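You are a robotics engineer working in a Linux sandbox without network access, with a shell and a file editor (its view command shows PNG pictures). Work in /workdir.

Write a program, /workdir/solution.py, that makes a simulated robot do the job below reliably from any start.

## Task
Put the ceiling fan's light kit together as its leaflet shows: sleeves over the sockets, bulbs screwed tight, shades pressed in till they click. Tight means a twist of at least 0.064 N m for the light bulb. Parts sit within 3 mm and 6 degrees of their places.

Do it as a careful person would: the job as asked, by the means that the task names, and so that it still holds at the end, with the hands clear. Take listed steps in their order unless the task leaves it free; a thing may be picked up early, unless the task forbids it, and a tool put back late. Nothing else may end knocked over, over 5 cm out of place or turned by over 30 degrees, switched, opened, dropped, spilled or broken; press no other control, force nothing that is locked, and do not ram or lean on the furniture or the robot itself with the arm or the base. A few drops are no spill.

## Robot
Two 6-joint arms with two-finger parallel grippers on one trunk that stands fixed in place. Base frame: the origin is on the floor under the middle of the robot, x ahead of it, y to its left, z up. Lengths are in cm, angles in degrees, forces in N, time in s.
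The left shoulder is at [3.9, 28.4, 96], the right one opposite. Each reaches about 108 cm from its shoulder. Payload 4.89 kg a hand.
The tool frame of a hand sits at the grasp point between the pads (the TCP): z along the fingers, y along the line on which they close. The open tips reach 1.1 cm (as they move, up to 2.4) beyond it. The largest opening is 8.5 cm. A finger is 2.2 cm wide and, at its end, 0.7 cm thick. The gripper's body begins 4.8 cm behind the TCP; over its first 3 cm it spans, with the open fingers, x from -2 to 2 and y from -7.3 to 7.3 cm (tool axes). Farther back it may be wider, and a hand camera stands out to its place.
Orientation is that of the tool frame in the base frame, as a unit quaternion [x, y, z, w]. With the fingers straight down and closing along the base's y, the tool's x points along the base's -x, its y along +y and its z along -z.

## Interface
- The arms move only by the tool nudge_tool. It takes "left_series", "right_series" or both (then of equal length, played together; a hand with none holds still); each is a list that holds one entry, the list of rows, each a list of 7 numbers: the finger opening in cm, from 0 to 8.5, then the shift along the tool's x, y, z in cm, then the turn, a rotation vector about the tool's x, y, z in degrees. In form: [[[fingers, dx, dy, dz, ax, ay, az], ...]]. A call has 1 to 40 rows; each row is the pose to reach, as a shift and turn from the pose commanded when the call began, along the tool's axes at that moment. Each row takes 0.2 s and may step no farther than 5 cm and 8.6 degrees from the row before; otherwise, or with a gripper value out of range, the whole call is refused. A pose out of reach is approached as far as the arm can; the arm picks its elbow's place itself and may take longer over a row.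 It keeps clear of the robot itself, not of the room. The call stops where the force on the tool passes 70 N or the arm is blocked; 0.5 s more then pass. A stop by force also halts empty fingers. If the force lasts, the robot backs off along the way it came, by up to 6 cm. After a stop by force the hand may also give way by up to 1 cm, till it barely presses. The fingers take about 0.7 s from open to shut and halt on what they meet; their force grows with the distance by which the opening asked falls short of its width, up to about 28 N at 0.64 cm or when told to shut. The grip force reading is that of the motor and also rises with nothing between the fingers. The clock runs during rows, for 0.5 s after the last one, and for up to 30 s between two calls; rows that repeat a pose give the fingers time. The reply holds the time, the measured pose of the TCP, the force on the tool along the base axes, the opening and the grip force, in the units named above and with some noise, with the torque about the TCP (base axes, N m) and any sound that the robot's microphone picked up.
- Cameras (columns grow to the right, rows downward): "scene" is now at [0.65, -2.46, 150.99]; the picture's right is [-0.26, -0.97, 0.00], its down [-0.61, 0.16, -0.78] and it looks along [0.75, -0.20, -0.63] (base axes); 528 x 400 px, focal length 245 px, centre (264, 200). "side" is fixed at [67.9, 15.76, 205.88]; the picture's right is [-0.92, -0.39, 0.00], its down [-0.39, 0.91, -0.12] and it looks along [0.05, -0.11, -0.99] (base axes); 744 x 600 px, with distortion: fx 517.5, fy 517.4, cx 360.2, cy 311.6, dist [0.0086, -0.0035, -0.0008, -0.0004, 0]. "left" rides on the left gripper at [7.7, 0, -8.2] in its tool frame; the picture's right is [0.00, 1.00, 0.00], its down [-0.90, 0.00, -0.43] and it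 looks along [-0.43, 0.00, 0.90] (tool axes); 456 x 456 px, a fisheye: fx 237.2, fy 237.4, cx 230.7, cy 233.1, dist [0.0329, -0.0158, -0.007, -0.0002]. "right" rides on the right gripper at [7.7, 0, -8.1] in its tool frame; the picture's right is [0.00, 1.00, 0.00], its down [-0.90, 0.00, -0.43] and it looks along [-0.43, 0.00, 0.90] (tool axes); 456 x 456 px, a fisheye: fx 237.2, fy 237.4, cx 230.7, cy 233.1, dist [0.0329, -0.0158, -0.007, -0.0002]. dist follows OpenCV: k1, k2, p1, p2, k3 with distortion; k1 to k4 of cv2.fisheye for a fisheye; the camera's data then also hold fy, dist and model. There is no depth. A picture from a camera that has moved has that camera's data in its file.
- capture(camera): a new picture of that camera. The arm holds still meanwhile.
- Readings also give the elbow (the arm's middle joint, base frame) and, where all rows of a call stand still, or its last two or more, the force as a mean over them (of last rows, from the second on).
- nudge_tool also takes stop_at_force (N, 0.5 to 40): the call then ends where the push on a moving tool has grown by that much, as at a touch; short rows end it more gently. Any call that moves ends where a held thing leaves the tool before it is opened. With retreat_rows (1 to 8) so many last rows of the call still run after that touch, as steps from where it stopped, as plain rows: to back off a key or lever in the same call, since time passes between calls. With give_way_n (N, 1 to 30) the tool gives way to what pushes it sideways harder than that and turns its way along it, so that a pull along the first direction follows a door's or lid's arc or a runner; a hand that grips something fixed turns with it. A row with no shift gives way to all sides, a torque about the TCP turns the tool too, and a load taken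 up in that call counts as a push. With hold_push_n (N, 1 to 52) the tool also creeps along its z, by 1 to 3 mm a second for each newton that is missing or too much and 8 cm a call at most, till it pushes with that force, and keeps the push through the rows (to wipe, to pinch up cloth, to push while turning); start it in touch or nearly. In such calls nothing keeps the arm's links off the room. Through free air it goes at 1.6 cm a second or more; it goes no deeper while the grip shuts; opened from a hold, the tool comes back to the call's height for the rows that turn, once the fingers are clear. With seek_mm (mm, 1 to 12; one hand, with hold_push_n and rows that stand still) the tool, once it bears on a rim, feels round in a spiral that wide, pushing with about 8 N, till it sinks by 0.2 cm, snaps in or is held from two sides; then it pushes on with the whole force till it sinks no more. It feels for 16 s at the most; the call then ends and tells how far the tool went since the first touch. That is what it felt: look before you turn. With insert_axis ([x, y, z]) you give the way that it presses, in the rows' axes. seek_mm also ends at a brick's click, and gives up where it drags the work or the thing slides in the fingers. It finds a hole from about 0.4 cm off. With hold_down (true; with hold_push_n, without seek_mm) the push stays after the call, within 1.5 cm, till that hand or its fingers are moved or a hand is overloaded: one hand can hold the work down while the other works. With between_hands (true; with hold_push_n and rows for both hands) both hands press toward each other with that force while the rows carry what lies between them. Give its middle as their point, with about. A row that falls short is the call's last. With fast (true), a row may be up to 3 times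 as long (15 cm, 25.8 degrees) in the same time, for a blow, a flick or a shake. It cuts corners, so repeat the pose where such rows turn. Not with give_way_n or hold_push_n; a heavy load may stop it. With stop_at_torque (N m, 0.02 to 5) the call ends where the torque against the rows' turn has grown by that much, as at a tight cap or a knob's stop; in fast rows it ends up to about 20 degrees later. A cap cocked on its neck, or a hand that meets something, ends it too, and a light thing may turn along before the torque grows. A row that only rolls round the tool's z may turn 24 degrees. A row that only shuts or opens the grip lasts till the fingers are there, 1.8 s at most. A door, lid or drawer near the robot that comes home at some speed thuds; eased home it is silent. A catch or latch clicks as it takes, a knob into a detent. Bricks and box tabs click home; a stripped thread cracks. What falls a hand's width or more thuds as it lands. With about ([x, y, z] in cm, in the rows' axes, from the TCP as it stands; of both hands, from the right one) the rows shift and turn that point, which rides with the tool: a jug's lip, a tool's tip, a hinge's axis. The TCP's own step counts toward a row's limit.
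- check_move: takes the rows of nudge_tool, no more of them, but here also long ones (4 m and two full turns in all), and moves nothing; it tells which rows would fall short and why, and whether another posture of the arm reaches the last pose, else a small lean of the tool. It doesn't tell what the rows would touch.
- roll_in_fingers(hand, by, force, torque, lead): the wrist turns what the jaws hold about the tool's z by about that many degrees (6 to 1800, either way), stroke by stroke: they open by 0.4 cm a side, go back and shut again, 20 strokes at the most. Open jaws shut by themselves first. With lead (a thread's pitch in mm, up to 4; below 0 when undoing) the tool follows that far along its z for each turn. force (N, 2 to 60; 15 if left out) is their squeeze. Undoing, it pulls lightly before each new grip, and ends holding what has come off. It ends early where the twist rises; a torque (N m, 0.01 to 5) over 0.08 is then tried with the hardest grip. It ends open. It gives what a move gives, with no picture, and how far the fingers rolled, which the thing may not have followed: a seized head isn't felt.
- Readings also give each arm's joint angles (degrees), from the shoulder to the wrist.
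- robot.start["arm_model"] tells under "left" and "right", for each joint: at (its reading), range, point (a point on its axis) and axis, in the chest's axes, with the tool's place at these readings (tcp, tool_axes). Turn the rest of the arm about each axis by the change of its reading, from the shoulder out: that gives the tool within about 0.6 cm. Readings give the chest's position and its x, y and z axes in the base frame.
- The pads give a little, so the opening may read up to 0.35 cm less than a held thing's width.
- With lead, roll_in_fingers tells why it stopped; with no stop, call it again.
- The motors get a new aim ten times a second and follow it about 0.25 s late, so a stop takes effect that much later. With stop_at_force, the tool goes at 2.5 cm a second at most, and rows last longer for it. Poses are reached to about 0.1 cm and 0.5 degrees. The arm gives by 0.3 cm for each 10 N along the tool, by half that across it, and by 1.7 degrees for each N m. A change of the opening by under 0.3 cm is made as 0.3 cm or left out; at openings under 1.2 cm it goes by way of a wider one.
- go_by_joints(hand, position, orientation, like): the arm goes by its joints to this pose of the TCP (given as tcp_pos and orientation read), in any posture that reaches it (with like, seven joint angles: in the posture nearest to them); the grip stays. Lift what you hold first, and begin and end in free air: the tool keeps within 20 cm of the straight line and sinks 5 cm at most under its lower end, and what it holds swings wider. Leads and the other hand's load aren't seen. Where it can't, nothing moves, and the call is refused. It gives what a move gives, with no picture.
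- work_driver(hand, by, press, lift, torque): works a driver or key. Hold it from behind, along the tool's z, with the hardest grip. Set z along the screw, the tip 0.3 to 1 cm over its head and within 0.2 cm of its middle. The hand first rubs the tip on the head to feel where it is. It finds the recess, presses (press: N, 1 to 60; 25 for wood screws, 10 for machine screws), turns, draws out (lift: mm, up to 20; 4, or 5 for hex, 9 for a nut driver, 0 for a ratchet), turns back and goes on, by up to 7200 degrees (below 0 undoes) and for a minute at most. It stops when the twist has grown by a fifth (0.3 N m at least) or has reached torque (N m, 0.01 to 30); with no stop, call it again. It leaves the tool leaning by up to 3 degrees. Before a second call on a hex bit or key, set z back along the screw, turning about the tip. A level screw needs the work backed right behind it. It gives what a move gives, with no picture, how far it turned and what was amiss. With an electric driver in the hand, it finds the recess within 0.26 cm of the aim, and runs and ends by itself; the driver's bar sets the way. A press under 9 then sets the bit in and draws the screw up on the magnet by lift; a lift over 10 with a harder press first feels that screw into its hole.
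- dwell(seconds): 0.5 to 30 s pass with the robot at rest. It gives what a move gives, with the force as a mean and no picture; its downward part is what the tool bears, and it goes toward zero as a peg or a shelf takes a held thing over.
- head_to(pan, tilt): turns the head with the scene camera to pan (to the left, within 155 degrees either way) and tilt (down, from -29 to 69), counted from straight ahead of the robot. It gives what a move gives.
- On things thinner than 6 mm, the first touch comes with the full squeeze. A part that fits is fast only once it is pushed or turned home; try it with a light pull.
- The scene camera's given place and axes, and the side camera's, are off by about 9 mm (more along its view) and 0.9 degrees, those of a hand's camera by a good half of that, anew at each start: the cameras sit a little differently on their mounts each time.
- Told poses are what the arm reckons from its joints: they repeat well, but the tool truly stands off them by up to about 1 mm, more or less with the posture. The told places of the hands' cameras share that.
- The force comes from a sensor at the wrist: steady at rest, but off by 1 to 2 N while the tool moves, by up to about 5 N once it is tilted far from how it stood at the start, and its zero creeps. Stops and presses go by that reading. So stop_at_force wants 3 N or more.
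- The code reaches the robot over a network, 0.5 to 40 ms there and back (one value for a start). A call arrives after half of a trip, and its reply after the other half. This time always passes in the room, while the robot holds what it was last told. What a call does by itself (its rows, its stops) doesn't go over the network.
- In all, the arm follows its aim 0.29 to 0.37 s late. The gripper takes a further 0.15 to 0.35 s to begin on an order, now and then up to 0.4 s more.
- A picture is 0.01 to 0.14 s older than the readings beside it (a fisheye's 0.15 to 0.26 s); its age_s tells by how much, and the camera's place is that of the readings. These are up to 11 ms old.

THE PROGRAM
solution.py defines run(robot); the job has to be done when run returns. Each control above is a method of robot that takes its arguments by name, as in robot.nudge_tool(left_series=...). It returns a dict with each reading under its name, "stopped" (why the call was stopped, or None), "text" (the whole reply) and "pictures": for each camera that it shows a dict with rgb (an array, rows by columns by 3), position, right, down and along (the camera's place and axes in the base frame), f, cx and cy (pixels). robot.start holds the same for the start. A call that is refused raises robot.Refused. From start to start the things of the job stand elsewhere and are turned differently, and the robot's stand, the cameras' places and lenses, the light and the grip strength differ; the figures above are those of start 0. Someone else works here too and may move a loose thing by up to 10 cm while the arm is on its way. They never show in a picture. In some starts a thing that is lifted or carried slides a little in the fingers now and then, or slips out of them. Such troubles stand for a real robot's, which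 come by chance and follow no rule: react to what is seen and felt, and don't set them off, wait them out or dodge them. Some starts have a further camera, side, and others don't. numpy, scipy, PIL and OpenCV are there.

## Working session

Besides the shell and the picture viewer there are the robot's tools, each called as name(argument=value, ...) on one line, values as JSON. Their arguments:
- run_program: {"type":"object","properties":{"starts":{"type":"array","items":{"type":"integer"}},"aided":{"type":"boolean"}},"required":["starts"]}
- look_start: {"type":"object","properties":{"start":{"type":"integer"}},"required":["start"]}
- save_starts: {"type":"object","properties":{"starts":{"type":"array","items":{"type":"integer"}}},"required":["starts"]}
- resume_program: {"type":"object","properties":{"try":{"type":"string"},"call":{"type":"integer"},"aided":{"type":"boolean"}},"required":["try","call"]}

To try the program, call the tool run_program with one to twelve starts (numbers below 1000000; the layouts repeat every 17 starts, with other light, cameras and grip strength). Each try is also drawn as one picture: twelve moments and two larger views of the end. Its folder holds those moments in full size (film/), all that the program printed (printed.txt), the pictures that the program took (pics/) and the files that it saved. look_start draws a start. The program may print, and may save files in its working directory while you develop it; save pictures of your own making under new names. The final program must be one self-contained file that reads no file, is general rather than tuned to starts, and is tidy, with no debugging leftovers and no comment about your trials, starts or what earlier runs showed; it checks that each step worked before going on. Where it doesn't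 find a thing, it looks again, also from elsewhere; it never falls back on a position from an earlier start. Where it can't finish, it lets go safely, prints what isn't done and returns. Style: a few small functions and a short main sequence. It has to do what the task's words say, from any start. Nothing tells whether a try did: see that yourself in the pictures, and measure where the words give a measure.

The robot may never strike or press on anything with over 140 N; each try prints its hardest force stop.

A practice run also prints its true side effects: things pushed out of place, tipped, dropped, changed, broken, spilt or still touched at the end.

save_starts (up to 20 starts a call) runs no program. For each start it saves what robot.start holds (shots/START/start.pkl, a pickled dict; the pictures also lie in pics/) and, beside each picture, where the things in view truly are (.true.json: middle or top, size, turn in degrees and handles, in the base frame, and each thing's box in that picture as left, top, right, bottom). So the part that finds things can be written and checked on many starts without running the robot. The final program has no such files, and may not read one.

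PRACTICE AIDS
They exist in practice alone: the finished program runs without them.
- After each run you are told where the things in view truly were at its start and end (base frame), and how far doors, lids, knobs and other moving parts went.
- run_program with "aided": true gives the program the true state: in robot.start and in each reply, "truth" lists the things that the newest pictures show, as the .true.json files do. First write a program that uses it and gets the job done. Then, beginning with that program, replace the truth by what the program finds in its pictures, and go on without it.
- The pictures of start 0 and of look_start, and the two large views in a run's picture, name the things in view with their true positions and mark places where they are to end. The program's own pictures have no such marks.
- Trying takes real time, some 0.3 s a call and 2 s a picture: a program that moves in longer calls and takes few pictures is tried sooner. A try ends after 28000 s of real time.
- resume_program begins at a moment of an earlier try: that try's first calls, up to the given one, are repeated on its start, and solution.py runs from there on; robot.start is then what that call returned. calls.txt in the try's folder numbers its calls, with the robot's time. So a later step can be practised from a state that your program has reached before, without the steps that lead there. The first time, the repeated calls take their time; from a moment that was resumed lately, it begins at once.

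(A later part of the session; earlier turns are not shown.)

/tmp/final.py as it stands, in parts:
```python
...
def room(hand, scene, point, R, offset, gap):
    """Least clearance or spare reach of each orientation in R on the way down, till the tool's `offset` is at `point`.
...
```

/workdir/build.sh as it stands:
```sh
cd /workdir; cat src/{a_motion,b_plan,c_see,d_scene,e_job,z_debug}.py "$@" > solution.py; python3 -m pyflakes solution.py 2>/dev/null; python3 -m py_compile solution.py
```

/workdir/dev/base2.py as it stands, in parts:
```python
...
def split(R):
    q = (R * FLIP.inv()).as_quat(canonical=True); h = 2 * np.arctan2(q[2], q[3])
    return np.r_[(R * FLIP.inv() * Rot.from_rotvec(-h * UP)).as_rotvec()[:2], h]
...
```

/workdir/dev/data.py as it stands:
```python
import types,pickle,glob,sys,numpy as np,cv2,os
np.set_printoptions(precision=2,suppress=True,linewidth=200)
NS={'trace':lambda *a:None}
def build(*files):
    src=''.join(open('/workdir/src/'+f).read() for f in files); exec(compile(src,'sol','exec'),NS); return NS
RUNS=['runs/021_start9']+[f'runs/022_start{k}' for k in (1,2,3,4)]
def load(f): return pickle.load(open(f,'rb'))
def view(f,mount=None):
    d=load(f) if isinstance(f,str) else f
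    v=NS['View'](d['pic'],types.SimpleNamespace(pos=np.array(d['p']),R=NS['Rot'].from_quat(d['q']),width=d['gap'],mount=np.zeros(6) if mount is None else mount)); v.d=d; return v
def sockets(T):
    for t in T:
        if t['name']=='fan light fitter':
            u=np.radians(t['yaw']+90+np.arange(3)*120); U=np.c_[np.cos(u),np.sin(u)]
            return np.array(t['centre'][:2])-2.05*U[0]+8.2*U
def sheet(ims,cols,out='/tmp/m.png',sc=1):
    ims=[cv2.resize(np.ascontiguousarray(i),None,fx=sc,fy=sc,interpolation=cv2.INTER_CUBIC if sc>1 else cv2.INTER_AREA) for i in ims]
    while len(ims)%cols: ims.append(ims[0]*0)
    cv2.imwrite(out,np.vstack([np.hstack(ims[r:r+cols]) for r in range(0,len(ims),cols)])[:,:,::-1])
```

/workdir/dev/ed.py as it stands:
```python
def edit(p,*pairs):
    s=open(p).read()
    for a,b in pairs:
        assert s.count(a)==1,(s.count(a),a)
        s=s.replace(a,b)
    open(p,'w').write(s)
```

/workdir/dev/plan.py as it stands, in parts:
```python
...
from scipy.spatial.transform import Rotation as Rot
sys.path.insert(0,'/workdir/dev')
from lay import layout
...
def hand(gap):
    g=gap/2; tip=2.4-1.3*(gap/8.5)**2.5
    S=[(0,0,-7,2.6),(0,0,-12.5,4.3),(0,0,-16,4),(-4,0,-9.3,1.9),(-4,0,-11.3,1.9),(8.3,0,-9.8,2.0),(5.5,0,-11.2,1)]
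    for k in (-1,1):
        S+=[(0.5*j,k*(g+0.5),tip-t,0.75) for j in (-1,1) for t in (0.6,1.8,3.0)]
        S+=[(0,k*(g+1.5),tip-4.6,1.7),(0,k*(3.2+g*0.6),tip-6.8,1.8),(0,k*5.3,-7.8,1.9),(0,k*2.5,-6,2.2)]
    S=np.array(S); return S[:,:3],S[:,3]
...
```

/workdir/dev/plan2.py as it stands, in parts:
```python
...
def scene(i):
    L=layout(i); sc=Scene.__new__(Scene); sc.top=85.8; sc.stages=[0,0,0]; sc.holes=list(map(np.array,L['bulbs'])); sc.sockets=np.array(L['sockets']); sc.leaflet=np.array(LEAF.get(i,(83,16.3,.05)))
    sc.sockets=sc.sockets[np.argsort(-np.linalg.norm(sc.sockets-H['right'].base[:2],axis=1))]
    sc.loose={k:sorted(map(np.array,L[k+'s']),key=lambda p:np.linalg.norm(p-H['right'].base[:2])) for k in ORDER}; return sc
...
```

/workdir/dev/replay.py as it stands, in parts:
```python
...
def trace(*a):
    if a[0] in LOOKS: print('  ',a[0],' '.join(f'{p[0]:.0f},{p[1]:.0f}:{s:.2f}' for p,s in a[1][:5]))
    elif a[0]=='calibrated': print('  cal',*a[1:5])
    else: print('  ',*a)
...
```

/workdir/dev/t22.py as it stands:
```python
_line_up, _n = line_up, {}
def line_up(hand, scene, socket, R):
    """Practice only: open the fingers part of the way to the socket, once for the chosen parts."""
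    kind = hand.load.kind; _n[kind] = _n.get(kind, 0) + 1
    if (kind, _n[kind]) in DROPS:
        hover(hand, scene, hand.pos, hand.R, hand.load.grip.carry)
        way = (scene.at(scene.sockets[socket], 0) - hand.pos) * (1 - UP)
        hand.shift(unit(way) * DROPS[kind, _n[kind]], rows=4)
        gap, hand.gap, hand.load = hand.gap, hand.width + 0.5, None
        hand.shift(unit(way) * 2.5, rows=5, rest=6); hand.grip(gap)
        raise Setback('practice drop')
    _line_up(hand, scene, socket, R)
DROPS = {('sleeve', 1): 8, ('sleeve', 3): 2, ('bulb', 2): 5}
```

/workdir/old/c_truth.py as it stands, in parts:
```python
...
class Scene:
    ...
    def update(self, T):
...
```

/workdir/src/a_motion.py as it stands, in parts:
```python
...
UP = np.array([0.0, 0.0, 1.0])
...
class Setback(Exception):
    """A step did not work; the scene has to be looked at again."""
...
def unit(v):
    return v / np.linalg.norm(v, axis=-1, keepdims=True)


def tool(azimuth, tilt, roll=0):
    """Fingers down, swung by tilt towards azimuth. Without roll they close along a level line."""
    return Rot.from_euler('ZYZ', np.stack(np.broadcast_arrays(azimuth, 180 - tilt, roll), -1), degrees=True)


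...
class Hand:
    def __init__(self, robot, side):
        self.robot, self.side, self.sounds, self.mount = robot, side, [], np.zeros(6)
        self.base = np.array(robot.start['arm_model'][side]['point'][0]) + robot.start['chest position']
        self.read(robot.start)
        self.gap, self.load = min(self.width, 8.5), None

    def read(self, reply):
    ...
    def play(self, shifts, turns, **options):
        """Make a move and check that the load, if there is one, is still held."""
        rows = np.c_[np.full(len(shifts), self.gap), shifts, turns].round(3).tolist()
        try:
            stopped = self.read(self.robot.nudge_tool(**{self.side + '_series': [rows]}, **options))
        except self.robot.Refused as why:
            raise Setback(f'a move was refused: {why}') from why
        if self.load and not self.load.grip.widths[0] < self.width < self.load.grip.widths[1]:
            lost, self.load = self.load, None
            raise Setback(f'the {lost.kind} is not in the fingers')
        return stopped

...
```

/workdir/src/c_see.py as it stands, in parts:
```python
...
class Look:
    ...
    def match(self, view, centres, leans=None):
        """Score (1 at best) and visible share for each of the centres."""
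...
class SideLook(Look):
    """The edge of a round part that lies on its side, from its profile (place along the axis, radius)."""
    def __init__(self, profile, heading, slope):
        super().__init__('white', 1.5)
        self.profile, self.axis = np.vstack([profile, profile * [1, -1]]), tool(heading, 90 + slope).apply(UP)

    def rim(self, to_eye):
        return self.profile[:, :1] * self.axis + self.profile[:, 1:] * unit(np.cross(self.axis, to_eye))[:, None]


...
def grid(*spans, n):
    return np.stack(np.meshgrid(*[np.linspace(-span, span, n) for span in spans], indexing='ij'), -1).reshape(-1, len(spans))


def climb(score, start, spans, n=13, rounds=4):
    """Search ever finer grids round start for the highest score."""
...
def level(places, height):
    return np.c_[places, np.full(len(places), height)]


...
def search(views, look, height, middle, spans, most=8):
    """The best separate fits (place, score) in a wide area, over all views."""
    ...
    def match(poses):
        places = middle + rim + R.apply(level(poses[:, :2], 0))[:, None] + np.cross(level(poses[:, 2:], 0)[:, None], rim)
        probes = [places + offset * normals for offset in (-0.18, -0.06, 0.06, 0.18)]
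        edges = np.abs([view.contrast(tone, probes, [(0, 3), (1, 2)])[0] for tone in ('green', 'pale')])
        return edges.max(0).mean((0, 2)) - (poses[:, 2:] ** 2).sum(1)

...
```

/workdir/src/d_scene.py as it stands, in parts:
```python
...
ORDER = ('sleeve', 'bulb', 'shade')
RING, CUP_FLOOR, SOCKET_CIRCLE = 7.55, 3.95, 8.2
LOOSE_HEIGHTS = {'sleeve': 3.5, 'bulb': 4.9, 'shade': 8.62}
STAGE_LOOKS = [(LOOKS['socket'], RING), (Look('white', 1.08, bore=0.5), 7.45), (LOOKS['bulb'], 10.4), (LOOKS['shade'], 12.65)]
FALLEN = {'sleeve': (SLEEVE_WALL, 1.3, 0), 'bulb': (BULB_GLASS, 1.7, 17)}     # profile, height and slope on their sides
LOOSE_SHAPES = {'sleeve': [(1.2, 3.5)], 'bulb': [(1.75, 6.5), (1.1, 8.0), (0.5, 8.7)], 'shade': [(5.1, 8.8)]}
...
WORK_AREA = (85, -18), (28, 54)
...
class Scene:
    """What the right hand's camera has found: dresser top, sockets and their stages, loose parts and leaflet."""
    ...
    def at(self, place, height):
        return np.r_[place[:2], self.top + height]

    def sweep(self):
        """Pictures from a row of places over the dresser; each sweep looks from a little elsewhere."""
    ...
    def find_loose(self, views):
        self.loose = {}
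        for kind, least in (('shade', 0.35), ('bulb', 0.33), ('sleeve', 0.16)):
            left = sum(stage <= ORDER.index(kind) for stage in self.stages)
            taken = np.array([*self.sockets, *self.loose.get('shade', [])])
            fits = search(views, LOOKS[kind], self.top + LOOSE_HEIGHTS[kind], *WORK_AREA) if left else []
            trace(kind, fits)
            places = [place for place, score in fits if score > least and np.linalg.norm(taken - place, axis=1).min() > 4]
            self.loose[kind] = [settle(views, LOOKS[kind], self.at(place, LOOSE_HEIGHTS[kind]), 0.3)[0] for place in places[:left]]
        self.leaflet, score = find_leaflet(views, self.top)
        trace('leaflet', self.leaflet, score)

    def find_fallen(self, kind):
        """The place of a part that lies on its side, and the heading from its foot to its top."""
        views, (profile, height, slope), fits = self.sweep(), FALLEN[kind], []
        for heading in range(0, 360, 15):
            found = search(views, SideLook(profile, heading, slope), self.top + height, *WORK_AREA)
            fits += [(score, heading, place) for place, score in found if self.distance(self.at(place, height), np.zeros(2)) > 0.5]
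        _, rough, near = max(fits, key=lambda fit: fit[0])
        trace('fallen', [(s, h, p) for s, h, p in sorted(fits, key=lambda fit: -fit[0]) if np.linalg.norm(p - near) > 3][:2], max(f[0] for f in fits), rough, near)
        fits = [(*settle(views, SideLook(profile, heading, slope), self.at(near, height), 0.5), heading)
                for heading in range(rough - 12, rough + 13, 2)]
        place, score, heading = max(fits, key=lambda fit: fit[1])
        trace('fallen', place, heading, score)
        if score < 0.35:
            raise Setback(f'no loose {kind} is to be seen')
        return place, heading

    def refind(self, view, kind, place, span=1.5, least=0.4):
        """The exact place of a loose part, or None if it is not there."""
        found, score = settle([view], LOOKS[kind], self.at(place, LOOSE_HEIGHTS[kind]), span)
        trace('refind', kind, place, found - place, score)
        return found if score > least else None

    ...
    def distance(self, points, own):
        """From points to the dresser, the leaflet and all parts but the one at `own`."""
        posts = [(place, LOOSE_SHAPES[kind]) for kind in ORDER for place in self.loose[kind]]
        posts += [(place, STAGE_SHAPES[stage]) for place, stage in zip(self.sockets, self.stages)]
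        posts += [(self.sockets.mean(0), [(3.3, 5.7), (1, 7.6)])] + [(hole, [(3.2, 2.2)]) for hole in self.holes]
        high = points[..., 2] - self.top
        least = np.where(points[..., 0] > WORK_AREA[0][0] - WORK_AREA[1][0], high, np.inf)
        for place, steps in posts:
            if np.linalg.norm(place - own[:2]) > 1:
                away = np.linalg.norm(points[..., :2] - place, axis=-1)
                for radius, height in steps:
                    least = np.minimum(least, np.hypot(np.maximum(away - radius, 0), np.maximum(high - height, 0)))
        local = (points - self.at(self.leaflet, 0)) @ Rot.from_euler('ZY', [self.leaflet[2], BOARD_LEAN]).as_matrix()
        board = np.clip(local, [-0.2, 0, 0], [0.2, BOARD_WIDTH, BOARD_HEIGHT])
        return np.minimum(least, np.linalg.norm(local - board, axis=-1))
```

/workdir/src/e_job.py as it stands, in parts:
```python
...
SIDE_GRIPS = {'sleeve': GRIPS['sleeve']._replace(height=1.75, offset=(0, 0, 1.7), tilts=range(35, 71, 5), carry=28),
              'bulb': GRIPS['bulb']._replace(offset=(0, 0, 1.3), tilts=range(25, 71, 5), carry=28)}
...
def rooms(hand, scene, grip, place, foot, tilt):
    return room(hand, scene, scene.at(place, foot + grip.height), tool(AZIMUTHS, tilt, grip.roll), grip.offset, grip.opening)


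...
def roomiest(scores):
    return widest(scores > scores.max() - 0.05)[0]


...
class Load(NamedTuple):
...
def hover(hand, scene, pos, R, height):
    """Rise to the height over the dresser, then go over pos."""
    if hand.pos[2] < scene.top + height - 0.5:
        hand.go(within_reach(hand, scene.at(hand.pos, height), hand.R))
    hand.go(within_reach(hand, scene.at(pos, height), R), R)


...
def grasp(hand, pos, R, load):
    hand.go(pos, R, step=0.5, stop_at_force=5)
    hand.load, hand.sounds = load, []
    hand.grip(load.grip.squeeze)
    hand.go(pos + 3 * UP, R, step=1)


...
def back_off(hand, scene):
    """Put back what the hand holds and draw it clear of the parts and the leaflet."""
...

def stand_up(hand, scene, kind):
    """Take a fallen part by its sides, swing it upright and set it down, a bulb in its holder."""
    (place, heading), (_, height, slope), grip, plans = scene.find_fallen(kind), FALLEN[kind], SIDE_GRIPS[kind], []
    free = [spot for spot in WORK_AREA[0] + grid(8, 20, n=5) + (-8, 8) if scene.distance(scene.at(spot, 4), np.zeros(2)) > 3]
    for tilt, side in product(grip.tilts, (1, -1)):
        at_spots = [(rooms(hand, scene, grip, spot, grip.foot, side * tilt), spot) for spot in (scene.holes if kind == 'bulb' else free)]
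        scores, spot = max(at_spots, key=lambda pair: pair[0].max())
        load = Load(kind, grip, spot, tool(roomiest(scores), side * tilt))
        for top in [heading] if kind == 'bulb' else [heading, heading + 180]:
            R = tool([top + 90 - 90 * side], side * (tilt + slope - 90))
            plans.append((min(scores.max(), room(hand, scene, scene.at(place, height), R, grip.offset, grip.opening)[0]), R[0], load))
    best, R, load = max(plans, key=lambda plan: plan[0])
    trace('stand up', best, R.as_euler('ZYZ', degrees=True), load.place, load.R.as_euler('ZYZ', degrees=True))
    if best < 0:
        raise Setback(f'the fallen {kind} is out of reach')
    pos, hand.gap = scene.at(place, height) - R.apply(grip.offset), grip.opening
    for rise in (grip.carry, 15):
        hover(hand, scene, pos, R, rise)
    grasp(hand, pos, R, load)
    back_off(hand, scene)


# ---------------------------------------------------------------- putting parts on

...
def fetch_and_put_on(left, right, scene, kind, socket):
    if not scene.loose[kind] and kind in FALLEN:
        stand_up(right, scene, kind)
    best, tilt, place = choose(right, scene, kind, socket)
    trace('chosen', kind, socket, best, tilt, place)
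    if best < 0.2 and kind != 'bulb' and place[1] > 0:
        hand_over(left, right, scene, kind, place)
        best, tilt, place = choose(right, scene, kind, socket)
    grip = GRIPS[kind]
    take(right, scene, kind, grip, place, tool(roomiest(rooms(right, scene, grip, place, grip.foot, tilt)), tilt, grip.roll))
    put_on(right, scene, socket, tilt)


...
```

View /workdir/runs/044_start1/film.png

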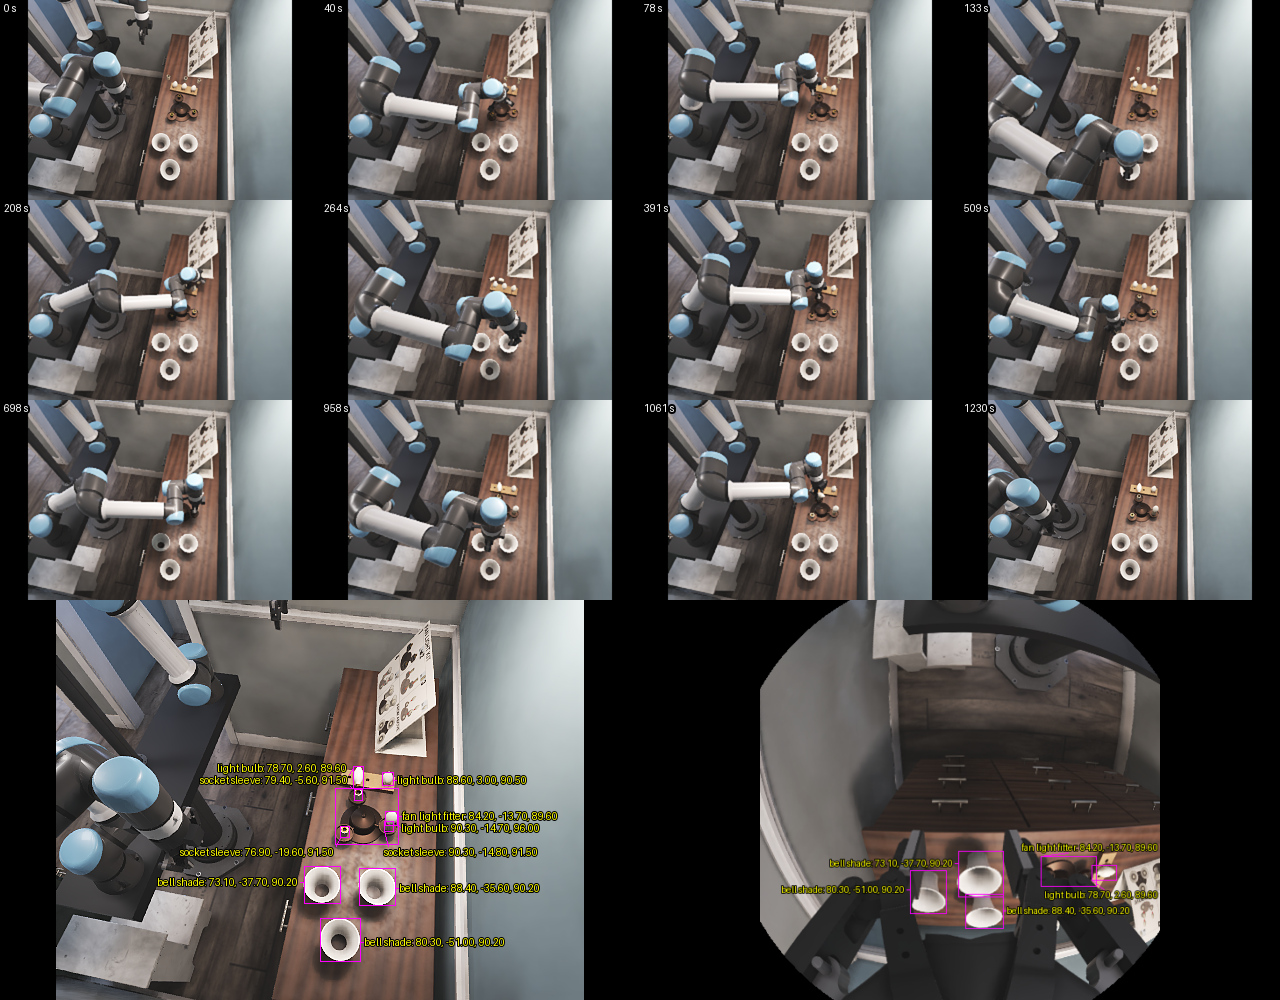

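```bash
cd /workdir && python3 - <<'EOF'
import glob,re,numpy as np
S={};F={}
for f in glob.glob('runs/03[26]*/log.txt')+glob.glob('runs/040*/log.txt'):
    seen=set()
    for l in open(f):
        m=re.match(r'>> (bulb|sleeve|shade) \(\(',l)
        if m and m[1] not in seen:
            seen.add(m[1]); s=[float(x) for x in re.findall(r'\], ([\d.]+)\)',l)]; S.setdefault(m[1],[]).append(s[2])
        m=re.match(r'>> refind (\w+) .* (-?[\d.]+)$',l)
        if m: F.setdefault(m[1],[]).append(float(m[2]))
for k in S: print(k,'third best',np.sort(S[k])[:6],'refind',np.sort(F[k])[:10])
EOF
python3 - <<'EOF'
import sys; sys.path.insert(0,'/workdir/dev')
from data import *
for f in sorted(glob.glob('/workdir/runs/044_start1/*sweep*.pkl'))[::6]:
    print(f[-22:],[(t['name'][-6:],t['centre'],t['tilt']) for k in range(1) for t in load(f.replace(f[-len(f.split('/')[-1]):][:3],'%03d'%(int(f.split('/')[-1][:3])+4)))['truth'] if t.get('tilt',0)>8 and 'leaf' not in t['name']])
EOF
```

```text
shade third best [0.57 0.6  0.6  0.61 0.61 0.62] refind [-0.04  0.03  0.03  0.07  0.81  0.83  0.83  0.84  0.84  0.84]
bulb third best [0.44 0.46 0.49 0.5  0.51 0.51] refind [0.37 0.39 0.43 0.43 0.44 0.45 0.47 0.47 0.47 0.48]
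sleeve third best [0.21 0.24 0.26 0.27 0.28 0.28] refind [0.   0.   0.   0.01 0.01 0.01 0.01 0.01 0.01 0.01]
/004_explore_sweep.pkl []
1/046_survey_sweep.pkl [('sleeve', [72.5, 11.7, 86.9], 90)]
1/069_survey_sweep.pkl [('sleeve', [72.5, 11.7, 86.9], 90)]
1/121_survey_sweep.pkl [('sleeve', [72.5, 11.7, 86.9], 90), ('sleeve', [79.4, 12.0, 86.9], 90)]
_find_fallen_sweep.pkl [('sleeve', [72.5, 11.7, 86.9], 90), ('sleeve', [79.4, 12.0, 86.9], 90)]
_find_fallen_sweep.pkl [('sleeve', [79.4, 12.0, 86.9], 90)]
1/356_survey_sweep.pkl [('sleeve', [76.9, -19.6, 91.5], 180), ('t bulb', [78.6, 5.5, 89.6], 73)]
1/385_survey_sweep.pkl [('sleeve', [76.9, -19.6, 91.5], 180), ('t bulb', [78.7, 4.9, 89.6], 73)]
1/414_survey_sweep.pkl [('sleeve', [76.9, -19.6, 91.5], 180), ('t bulb', [78.8, 4.2, 89.6], 73)]
1/443_survey_sweep.pkl [('sleeve', [76.9, -19.6, 91.5], 180), ('t bulb', [78.9, 3.3, 89.6], 72)]
1/472_survey_sweep.pkl [('sleeve', [76.9, -19.6, 91.5], 180), ('t bulb', [79.1, 2.5, 89.6], 73)]
```

```bash
cd /workdir && python3 - <<'EOF'
import sys,re; sys.path.insert(0,'dev')
from ed import edit
edit('src/c_see.py',
('''        self.profile, self.axis = np.vstack([profile, profile * [1, -1]]), tool(heading, 90 + slope).apply(UP)
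''','''        self.profile, self.axis = np.vstack([profile, profile * [1, -1]]), tool(heading, 90 + slope).apply(UP)[..., None, :]
'''),
("unit(np.cross(self.axis, to_eye))[:, None]","unit(np.cross(self.axis, to_eye[:, None]))"))
s=open('src/d_scene.py').read()
a=s.index("    def find_fallen"); b=s.index("    def refind")
s=s[:a]+'''    def find_fallen(self, kind):
        """Middle, heading (from foot to top) and slope of a part that lies on the dresser or the holder, or None."""
        (profile, height, slope), fits = FALLEN[kind], []
        for heading, floor in product(range(0, 360, 15), (0, HOLDER)):
            for place, score in search(self.views, SideLook(profile, heading, slope), self.top + floor + height, *WORK_AREA):
                fits.append((score, np.r_[self.at(place, floor + height), heading, slope]))

        def match(poses):
            scores, seen = np.sum([SideLook(profile, *poses[:, 3:].T).match(view, poses[:, :3]) for view in self.views], 0)
            return scores / (seen + 0.5) - 2e-4 * (poses[:, 4] - slope) ** 2

        pose, score = climb(match, max(fits, key=lambda fit: fit[0])[1], (0.6, 0.6, 1.0, 12, 15), n=7, rounds=5)
        trace('fallen', max(f[0] for f in fits), pose, score)
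        return (pose[:3], *pose[3:]) if score > 0.45 else None

'''+s[b:]
open('src/d_scene.py','w').write(s)
edit('src/d_scene.py',
("RING, CUP_FLOOR, SOCKET_CIRCLE = 7.55, 3.95, 8.2","RING, HOLDER, SOCKET_CIRCLE = 7.55, 2.2, 8.2"),
("[(hole, [(3.2, 2.2)])","[(hole, [(3.2, HOLDER)])"),
("        self.loose = {}\n","        self.loose, self.views = {}, views\n"))
EOF
grep -n CUP_FLOOR src/*.py
cat > dev/fallen.py <<'EOF'
import sys,re,time; sys.path.insert(0,'dev')
from data import *
globals().update(build('a_motion.py','b_plan.py','c_see.py','d_scene.py'))
NS['trace']=lambda *a: print('   ',a[0],round(float(a[1]),2),a[2],round(float(a[3]),2),flush=True)
for arg in sys.argv[1:]:
    run,first,kind=arg.split(':'); run='runs/'+run
    l=[l for l in open(run+'/log.txt') if l.startswith('>> calibrated')][0]
    F=[f for f in sorted(glob.glob(run+'/*sweep.pkl')) if int(f.split('/')[-1][:3])>=int(first)][:6]
    mount=load(sorted(glob.glob(run+'/*.pkl'))[-1])['mount']
    sc=Scene(None); sc.top=np.mean([float(x.split()[2]) for x in re.findall(r'\[([^\[\]]*)\]',l)[2:]])-RING; sc.views=[view(f,mount) for f in F]
    T={(t['name'][-6:],tuple(t['centre']),t['yaw'],t['tilt']) for v in sc.views for t in v.d['truth'] or [] if 8<t.get('tilt',0)<170 and 'leaf' not in t['name']}
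    t=time.time(); print(arg,round(sc.top,2),T); sc.find_fallen(kind); print('    ',round(time.time()-t),'s')
EOF
(timeout 560 python3 dev/fallen.py 044_start1:46:sleeve 044_start1:356:bulb 044_start1:1:bulb > /tmp/f1.txt 2>&1 &) ; timeout 560 python3 dev/fallen.py 044_start1:180:sleeve 044_start1:443:bulb 044_start6:1:sleeve > /tmp/f2.txt 2>&1; sleep 5; cat /tmp/f1.txt /tmp/f2.txt
```

```text
044_start1:46:sleeve 85.77 {('sleeve', (72.5, 11.7, 86.9), -49.0, 90)}
    fallen 0.58 [72.55 11.82 87.42 46.41 -5.13] 0.62
     179 s
044_start1:356:bulb 85.77 {('t bulb', (78.6, 5.5, 89.6), 7.0, 73)}
    fallen 0.67 [78.41  5.89 89.92 97.99 14.16] 0.77
044_start1:180:sleeve 85.77 {('sleeve', (79.4, 12.0, 86.9), 77.0, 90)}
    fallen 0.49 [ 79.16  11.76  87.73 162.8   -2.  ] 0.56
     179 s
044_start1:443:bulb 85.77 {('t bulb', (78.9, 3.3, 89.6), 7.0, 72)}
    fallen 0.67 [78.68  3.71 89.92 99.15 14.86] 0.76
     223 s
044_start6:1:sleeve 85.81 set()
    fallen 0.36 [78.23 15.79 89.08 85.73  4.79] 0.37
     140 s
```

```bash
cd /workdir && python3 - <<'EOF'
import sys,re; sys.path.insert(0,'dev')
from ed import edit
s=open('src/d_scene.py').read()
a=s.index("    def find_fallen"); b=s.index("    def refind")
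s=s[:a]+'''    def find_fallen(self, kind):
        """Middle, heading (from foot to top) and slope of a part that lies on the dresser or the holder, or None."""
        (profile, radius, slope), fits = FALLEN[kind], []
        for heading, height in product(range(0, 360, 15), self.top + radius + np.array([0, HOLDER])):
            (place, score), = search(self.views, SideLook(profile, heading, slope), height, *WORK_AREA, most=1)
            fits.append((score, height, np.r_[place, heading, slope]))
        _, height, rough = max(fits, key=lambda fit: fit[0])

        def match(poses):
            look = SideLook(profile, *poses[:, 2:].T)
            scores, seen = np.sum([look.match(view, level(poses[:, :2], height)) for view in self.views], 0)
            return scores / (seen + 0.5) - 2e-4 * (poses[:, 3] - slope) ** 2

        pose, score = climb(match, rough, (0.6, 0.6, 12, 15), n=9)
        trace('fallen', height, pose, score)
        return (np.r_[pose[:2], height], *pose[2:]) if score > 0.46 else None

'''+s[b:]
open('src/d_scene.py','w').write(s)
edit('src/d_scene.py',("# profile, height and slope on their sides","# profile, radius and slope when lying"))
s=open('src/e_job.py').read()
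a=s.index("def stand_up"); b=s.index("# ---------------------------------------------------------------- putting parts on")
s=s[:a]+'''def stand_up(hand, scene, kind, middle, heading, slope):
    """Take a fallen part by its sides, swing it upright and set it down, a bulb in its holder."""
    grip, plans = SIDE_GRIPS[kind], []
    scene.loose[kind] = [place for place in scene.loose[kind] if np.linalg.norm(place - middle[:2]) > 2]
    spots = scene.holes if kind == 'bulb' else WORK_AREA[0] + grid(8, 20, n=5) + (-8, 8)
    spots = [spot for spot in spots if scene.distance(scene.at(spot, 5), np.zeros(2)) > 2.7]
    for tilt, side, spot in product(grip.tilts, (1, -1), spots):
        scores = rooms(hand, scene, grip, spot, grip.foot, side * tilt)
        load = Load(kind, grip, spot, tool(roomiest(scores), side * tilt))
        for top, rise in [(heading, slope)] + [(heading + 180, -slope)] * (kind == 'sleeve'):
            R = tool([top + 90 - 90 * side], side * (tilt + rise - 90))
            plans.append((min(scores.max(), room(hand, scene, middle, R, grip.offset, grip.opening)[0]), R[0], load))
    best, R, load = max(plans, key=lambda plan: plan[0], default=(-1, None, None))
    if best < 0:
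        raise Setback(f'the fallen {kind} is out of reach')
    trace('stand up', best, R.as_euler('ZYZ', degrees=True), load.place, load.R.as_euler('ZYZ', degrees=True))
    pos, hand.gap = middle - R.apply(grip.offset), grip.opening
    for height in (grip.carry, 15):
        hover(hand, scene, pos, R, height)
    grasp(hand, pos, R, load)
    back_off(hand, scene)
    scene.find_loose(scene.sweep())


'''+s[b:]
open('src/e_job.py','w').write(s)
edit('src/e_job.py',
('''    if not scene.loose[kind] and kind in FALLEN:
        stand_up(right, scene, kind)
''','''    if kind in FALLEN and (left.dropped or right.dropped or not scene.loose[kind]):
        fallen, left.dropped, right.dropped = scene.find_fallen(kind), False, False
        if fallen:
            stand_up(right, scene, kind, *fallen)
'''))
edit('src/a_motion.py',
("lost, self.load = self.load, None","lost, self.load, self.dropped = self.load, None, True"),
("self.gap, self.load = min(self.width, 8.5), None","self.gap, self.load, self.dropped = min(self.width, 8.5), None, False"))
edit('dev/t22.py',("        raise Setback('practice drop')","        hand.dropped = True\n        raise Setback('practice drop')"))
EOF
bash build.sh
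(nohup python3 dev/fallen.py 044_start1:46:sleeve 044_start1:356:bulb 044_start1:1:bulb 040_start60:222:bulb 040_start64:80:sleeve 040_start62:1:bulb > /tmp/f1.txt 2>&1 &) ; (nohup python3 dev/fallen.py 044_start1:180:sleeve 044_start6:1:bulb 044_start6:1:sleeve 040_start66:1:bulb 040_start66:1:sleeve 040_start70:1:sleeve > /tmp/f2.txt 2>&1 &); sleep 570; cat /tmp/f1.txt /tmp/f2.txt | grep -v " s$"
```

```text
044_start1:46:sleeve 85.77 {('sleeve', (72.5, 11.7, 86.9), -49.0, 90)}
    fallen 87.07 [72.55 12.   43.93 -5.07] 0.6
044_start1:356:bulb 85.77 {('t bulb', (78.6, 5.5, 89.6), 7.0, 73)}
    fallen 89.67 [78.43  6.   96.07 14.59] 0.76
044_start1:180:sleeve 85.77 {('sleeve', (79.4, 12.0, 86.9), 77.0, 90)}
    fallen 87.07 [ 79.26  12.17 162.99  -5.01] 0.5
044_start6:1:bulb 85.81 set()
    fallen 87.51 [ 97.27  17.79 338.56  10.24] 0.39
```

```bash
sleep 560; cat /tmp/f1.txt /tmp/f2.txt | grep -v " s$" | paste - - | cut -c1-170; pgrep -f fallen.py | wc -l
```

```text
044_start1:46:sleeve 85.77 {('sleeve', (72.5, 11.7, 86.9), -49.0, 90)}	    fallen 87.07 [72.55 12.   43.93 -5.07] 0.6
044_start1:356:bulb 85.77 {('t bulb', (78.6, 5.5, 89.6), 7.0, 73)}	    fallen 89.67 [78.43  6.   96.07 14.59] 0.76
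044_start1:1:bulb 85.77 set()	    fallen 87.47 [ 84.28  19.8  254.52  13.91] 0.38
040_start60:222:bulb 85.74 set()	    fallen 89.64 [ 83.5    5.14 261.59  20.42] 0.35
040_start64:80:sleeve 85.83 set()	    fallen 87.13 [94.62 16.66  2.02  2.74] 0.37
044_start1:180:sleeve 85.77 {('sleeve', (79.4, 12.0, 86.9), 77.0, 90)}	    fallen 87.07 [ 79.26  12.17 162.99  -5.01] 0.5
044_start6:1:bulb 85.81 set()	    fallen 87.51 [ 97.27  17.79 338.56  10.24] 0.39
044_start6:1:sleeve 85.81 set()	    fallen 89.31 [78.25 15.9  86.2  -3.99] 0.36
040_start66:1:bulb 85.87 set()	    fallen 87.57 [96.02 17.05 12.99 14.51] 0.38
040_start66:1:sleeve 85.87 set()	    fallen 89.37 [ 75.71  15.04 100.4   -2.06] 0.36
2
```

```bash
cd /workdir; ls; ls src dev old; wc -l src/*.py; ps aux | grep python | head
```

```text
__pycache__
build.sh
dev
final.sh
old
pics
runs
shots
solution.py
src
start0
summ.py
dev:
b1.py
b2.py
b3.py
b4.py
b5.py
b6.py
base.py
base2.py
data.py
dry.py
ed.py
f1.py
f2.py
fall.py
fallen.py
geo.py
glare.py
glare2.py
h1.py
lay.py
mont.py
o1.py
o2.py
o3.py
o4.py
o5.py
o6.py
pk.py
plan.py
plan2.py
replay.py
rs.py
s1.py
seeks.py
sl.py
slides.py
surv.py
t1.py
t10.py
t11.py
t12.py
t13.py
t14.py
t15.py
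t16.py
t17.py
t18.py
t19.py
t2.py
t20.py
t21.py
t22.py
t3.py
t4.py
t5.py
t6.py
t7.py
t8.py
t9.py
x0.npy

old:
c_truth.py
d_job.py
src_032
src_036
src_044

src:
a_motion.py
b_plan.py
c_see.py
d_scene.py
e_job.py
z_debug.py
   95 src/a_motion.py
   61 src/b_plan.py
  217 src/c_see.py
  169 src/d_scene.py
  423 src/e_job.py
   32 src/z_debug.py
  997 total
agent     9718  0.0  0.0   4320  2672 ?        S    17:23   0:00 grep python
```

```bash
cd /workdir; cat src/a_motion.py src/b_plan.py
```

```text
"""Assemble the ceiling fan's light kit: three sleeves, three bulbs, three shades.

Lengths are in cm and angles in degrees. Heights of parts count from the dresser's top.
"""
from itertools import product
from typing import NamedTuple

import cv2
import numpy as np
from scipy.ndimage import maximum_filter
from scipy.optimize import least_squares
from scipy.spatial.transform import Rotation as Rot

UP = np.array([0.0, 0.0, 1.0])
FINGERS_DOWN = Rot.from_quat([0, 1, 0, 0])


class Setback(Exception):
    """A step did not work; the scene has to be looked at again."""


# ---------------------------------------------------------------- moving a hand

def unit(v):
    return v / np.linalg.norm(v, axis=-1, keepdims=True)


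def tool(azimuth, tilt, roll=0):
    """Fingers down, swung by tilt towards azimuth. Without roll they close along a level line."""
    return Rot.from_euler('ZYZ', np.stack(np.broadcast_arrays(azimuth, 180 - tilt, roll), -1), degrees=True)


def swing_twist(R):
    turn = R * FINGERS_DOWN.inv()
    twist = 2 * np.arctan2(*turn.as_quat(canonical=True)[2:])
    return (turn * Rot.from_rotvec(-twist * UP)).as_rotvec() + twist * UP


def from_swing_twist(s):
    return Rot.from_rotvec(s * (1 - UP)) * Rot.from_rotvec(s * UP) * FINGERS_DOWN


class Hand:
    def __init__(self, robot, side):
        self.robot, self.side, self.sounds, self.mount = robot, side, [], np.zeros(6)
        self.base = np.array(robot.start['arm_model'][side]['point'][0]) + robot.start['chest position']
        self.read(robot.start)
        self.gap, self.load, self.dropped = min(self.width, 8.5), None, False

    def read(self, reply):
        self.pos = np.array(reply[self.side + '_tcp_pos'])
        self.R = Rot.from_quat(reply[self.side + '_orientation'])
        self.force = np.array(reply[self.side + '_ft_force'])
        self.twist = self.R.inv().apply(reply[self.side + '_wrist_torque'])[2]
        self.width = reply[self.side + '_finger_gap']
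        self.sounds += [line for line in reply.get('text', '').splitlines() if line.startswith('heard')]
        return reply.get('stopped') or ''

    def play(self, shifts, turns, **options):
        """Make a move and check that the load, if there is one, is still held."""
        rows = np.c_[np.full(len(shifts), self.gap), shifts, turns].round(3).tolist()
        try:
            stopped = self.read(self.robot.nudge_tool(**{self.side + '_series': [rows]}, **options))
        except self.robot.Refused as why:
            raise Setback(f'a move was refused: {why}') from why
        if self.load and not self.load.grip.widths[0] < self.width < self.load.grip.widths[1]:
            lost, self.load, self.dropped = self.load, None, True
            raise Setback(f'the {lost.kind} is not in the fingers')
        return stopped

    def go(self, pos, R=None, step=3.5, **options):
        """Move through free air to a pose. Turns keep the camera away from the wrist's end stop."""
        R = self.R if R is None else R
        start, change = swing_twist(self.R), swing_twist(R) - swing_twist(self.R)
        n = int(max(np.linalg.norm(pos - self.pos) / step, np.degrees(np.linalg.norm(change)) / 7)) + 1
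        t = np.r_[np.arange(1, n + 1) / n, 1, 1][:40, None]
        turns = (self.R.inv() * from_swing_twist(start + t * change)).as_rotvec(degrees=True)
        stopped = self.play(self.R.inv().apply(t * (pos - self.pos)), turns, **options)
        if 'left the tool' in stopped and not self.load or n > 39 and not stopped:
            return self.go(pos, R, step, **options)
        if stopped or np.linalg.norm(pos - self.pos) > 0.5:
            raise Setback(f'the {self.side} hand did not get there: {stopped}')

    def shift(self, by=0 * UP, turn=0, rows=1, rest=1, **options):
        """Shift from the commanded pose and turn about the vertical. Returns why it stopped, if it did."""
        t = np.r_[np.arange(1, rows + 1) / rows, np.ones(rest)][:, None]
        return self.play(t * self.R.inv().apply(by), t * self.R.inv().apply(turn * UP), **options)

    def look(self):
        return View(self.robot.capture(camera=self.side)['pictures'][self.side], self)

    def grip(self, gap):
        self.gap = gap
        self.shift()


# ---------------------------------------------------------------- reach and clearance

UPPER_ARM, FOREARM, SIDE_STEP, WRIST_LINK, HAND_LENGTH = 42.5, 39.2, 13.3, 10.0, 24.2
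ARM_RADII = np.repeat([4.3, 6.3], [8, 6])


def arm_shape(hand, pos, axes):
    """Spare reach, wrist roll and centres of the balls (ARM_RADII) that cover wrist and forearm."""
    side, along = np.sign(hand.base[1]), axes[..., 2]
    wrist = pos - HAND_LENGTH * along
    x, y, _ = np.moveaxis(wrist - hand.base, -1, 0)
    heading = np.arctan2(y, x) + side * np.arcsin(SIDE_STEP / np.hypot(x, y))
    ahead = np.stack([np.cos(heading), np.sin(heading), 0 * x], -1)
    left = np.cross(UP, ahead)
    link = unit(np.cross(along, left))
    knee = wrist - WRIST_LINK * link
    out, high = ((knee - hand.base) * ahead).sum(-1), knee[..., 2] - hand.base[2]
    span = np.hypot(out, high)
    bend = np.clip((UPPER_ARM ** 2 + span ** 2 - FOREARM ** 2) / (2 * UPPER_ARM * span), -1, 1)
    rise = (np.arctan2(high, out) + np.arccos(bend))[..., None]
    elbow = hand.base + UPPER_ARM * (np.cos(rise) * ahead + np.sin(rise) * UP)
    cuff = knee + 12.7 * side * left
    balls = [wrist + k * along for k in (-2, 1, 4)] + [wrist - k * link for k in (5, 10, 12)]
    balls += [knee + k * side * left for k in (5, 9, 12, 14.7)] + [cuff + k * (elbow - cuff) for k in (.1, .2, .35, .5)]
    roll = np.degrees(np.arctan2((axes[..., 1] * link).sum(-1), -(axes[..., 0] * link).sum(-1)))
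    return UPPER_ARM + FOREARM - span, roll, np.stack(balls, -2)


def hand_shape(gap):
    """Balls (x, y, z, radius in the tool frame) that cover gripper and camera."""
    half, tip = gap / 2, 2.4 - 1.3 * (gap / 8.5) ** 2.5
    finger = [(x, half + 0.5, tip - back, 0.75) for x in (-0.5, 0.5) for back in (0.6, 1.8, 3.0)]
    finger += [(0, half + 1.5, tip - 4.6, 1.7), (0, 3.2 + 0.6 * half, tip - 6.8, 1.8), (0, 5.3, -7.8, 1.9), (0, 2.5, -6, 2.2)]
    body = [(0, 0, -7, 2.6), (0, 0, -12.5, 4.3), (0, 0, -16, 4), (-4, 0, -9.3, 1.9), (-4, 0, -11.3, 1.9),
            (8.3, 0, -9.8, 2), (5.5, 0, -11.2, 1)]
    return np.vstack([body, finger, np.array(finger) * [1, -1, 1, 1]])


def within_reach(hand, pos, R):
    """The place, drawn back towards the shoulder as far as the arm needs."""
    back = unit((hand.base - pos) * (1 - UP))
    for _ in range(4):
        pos = pos + np.clip(1.5 - arm_shape(hand, pos, R.as_matrix())[0], 0, 8)[..., None] * back
    return pos


def room(hand, scene, point, R, offset, gap):
    """Least clearance or spare reach of each orientation in R on the way down, till the tool's `offset` is at `point`.

    Where there is too little, the shortfalls add up.
    """
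    axes, balls, least = R.as_matrix(), hand_shape(gap), 1.3
    for rise in (0, 3, 7, 11, 15):
        pos = point + rise * UP - R.apply(offset)
        pos = within_reach(hand, pos, R) if rise > 3 else pos
        spare, roll, arm = arm_shape(hand, pos, axes)
        gripper = pos[:, None] + np.einsum('nij,kj->nki', axes, balls[:, :3])
        least = np.minimum(least, [spare, (160 - abs(roll)) / 10, (scene.distance(arm, point) - ARM_RADII).min(1),
                                   (scene.distance(gripper, point) - balls[:, 3]).min(1) + 0.4])
    return least.min(0).clip(min=0) + least.clip(max=0).sum(0)
```

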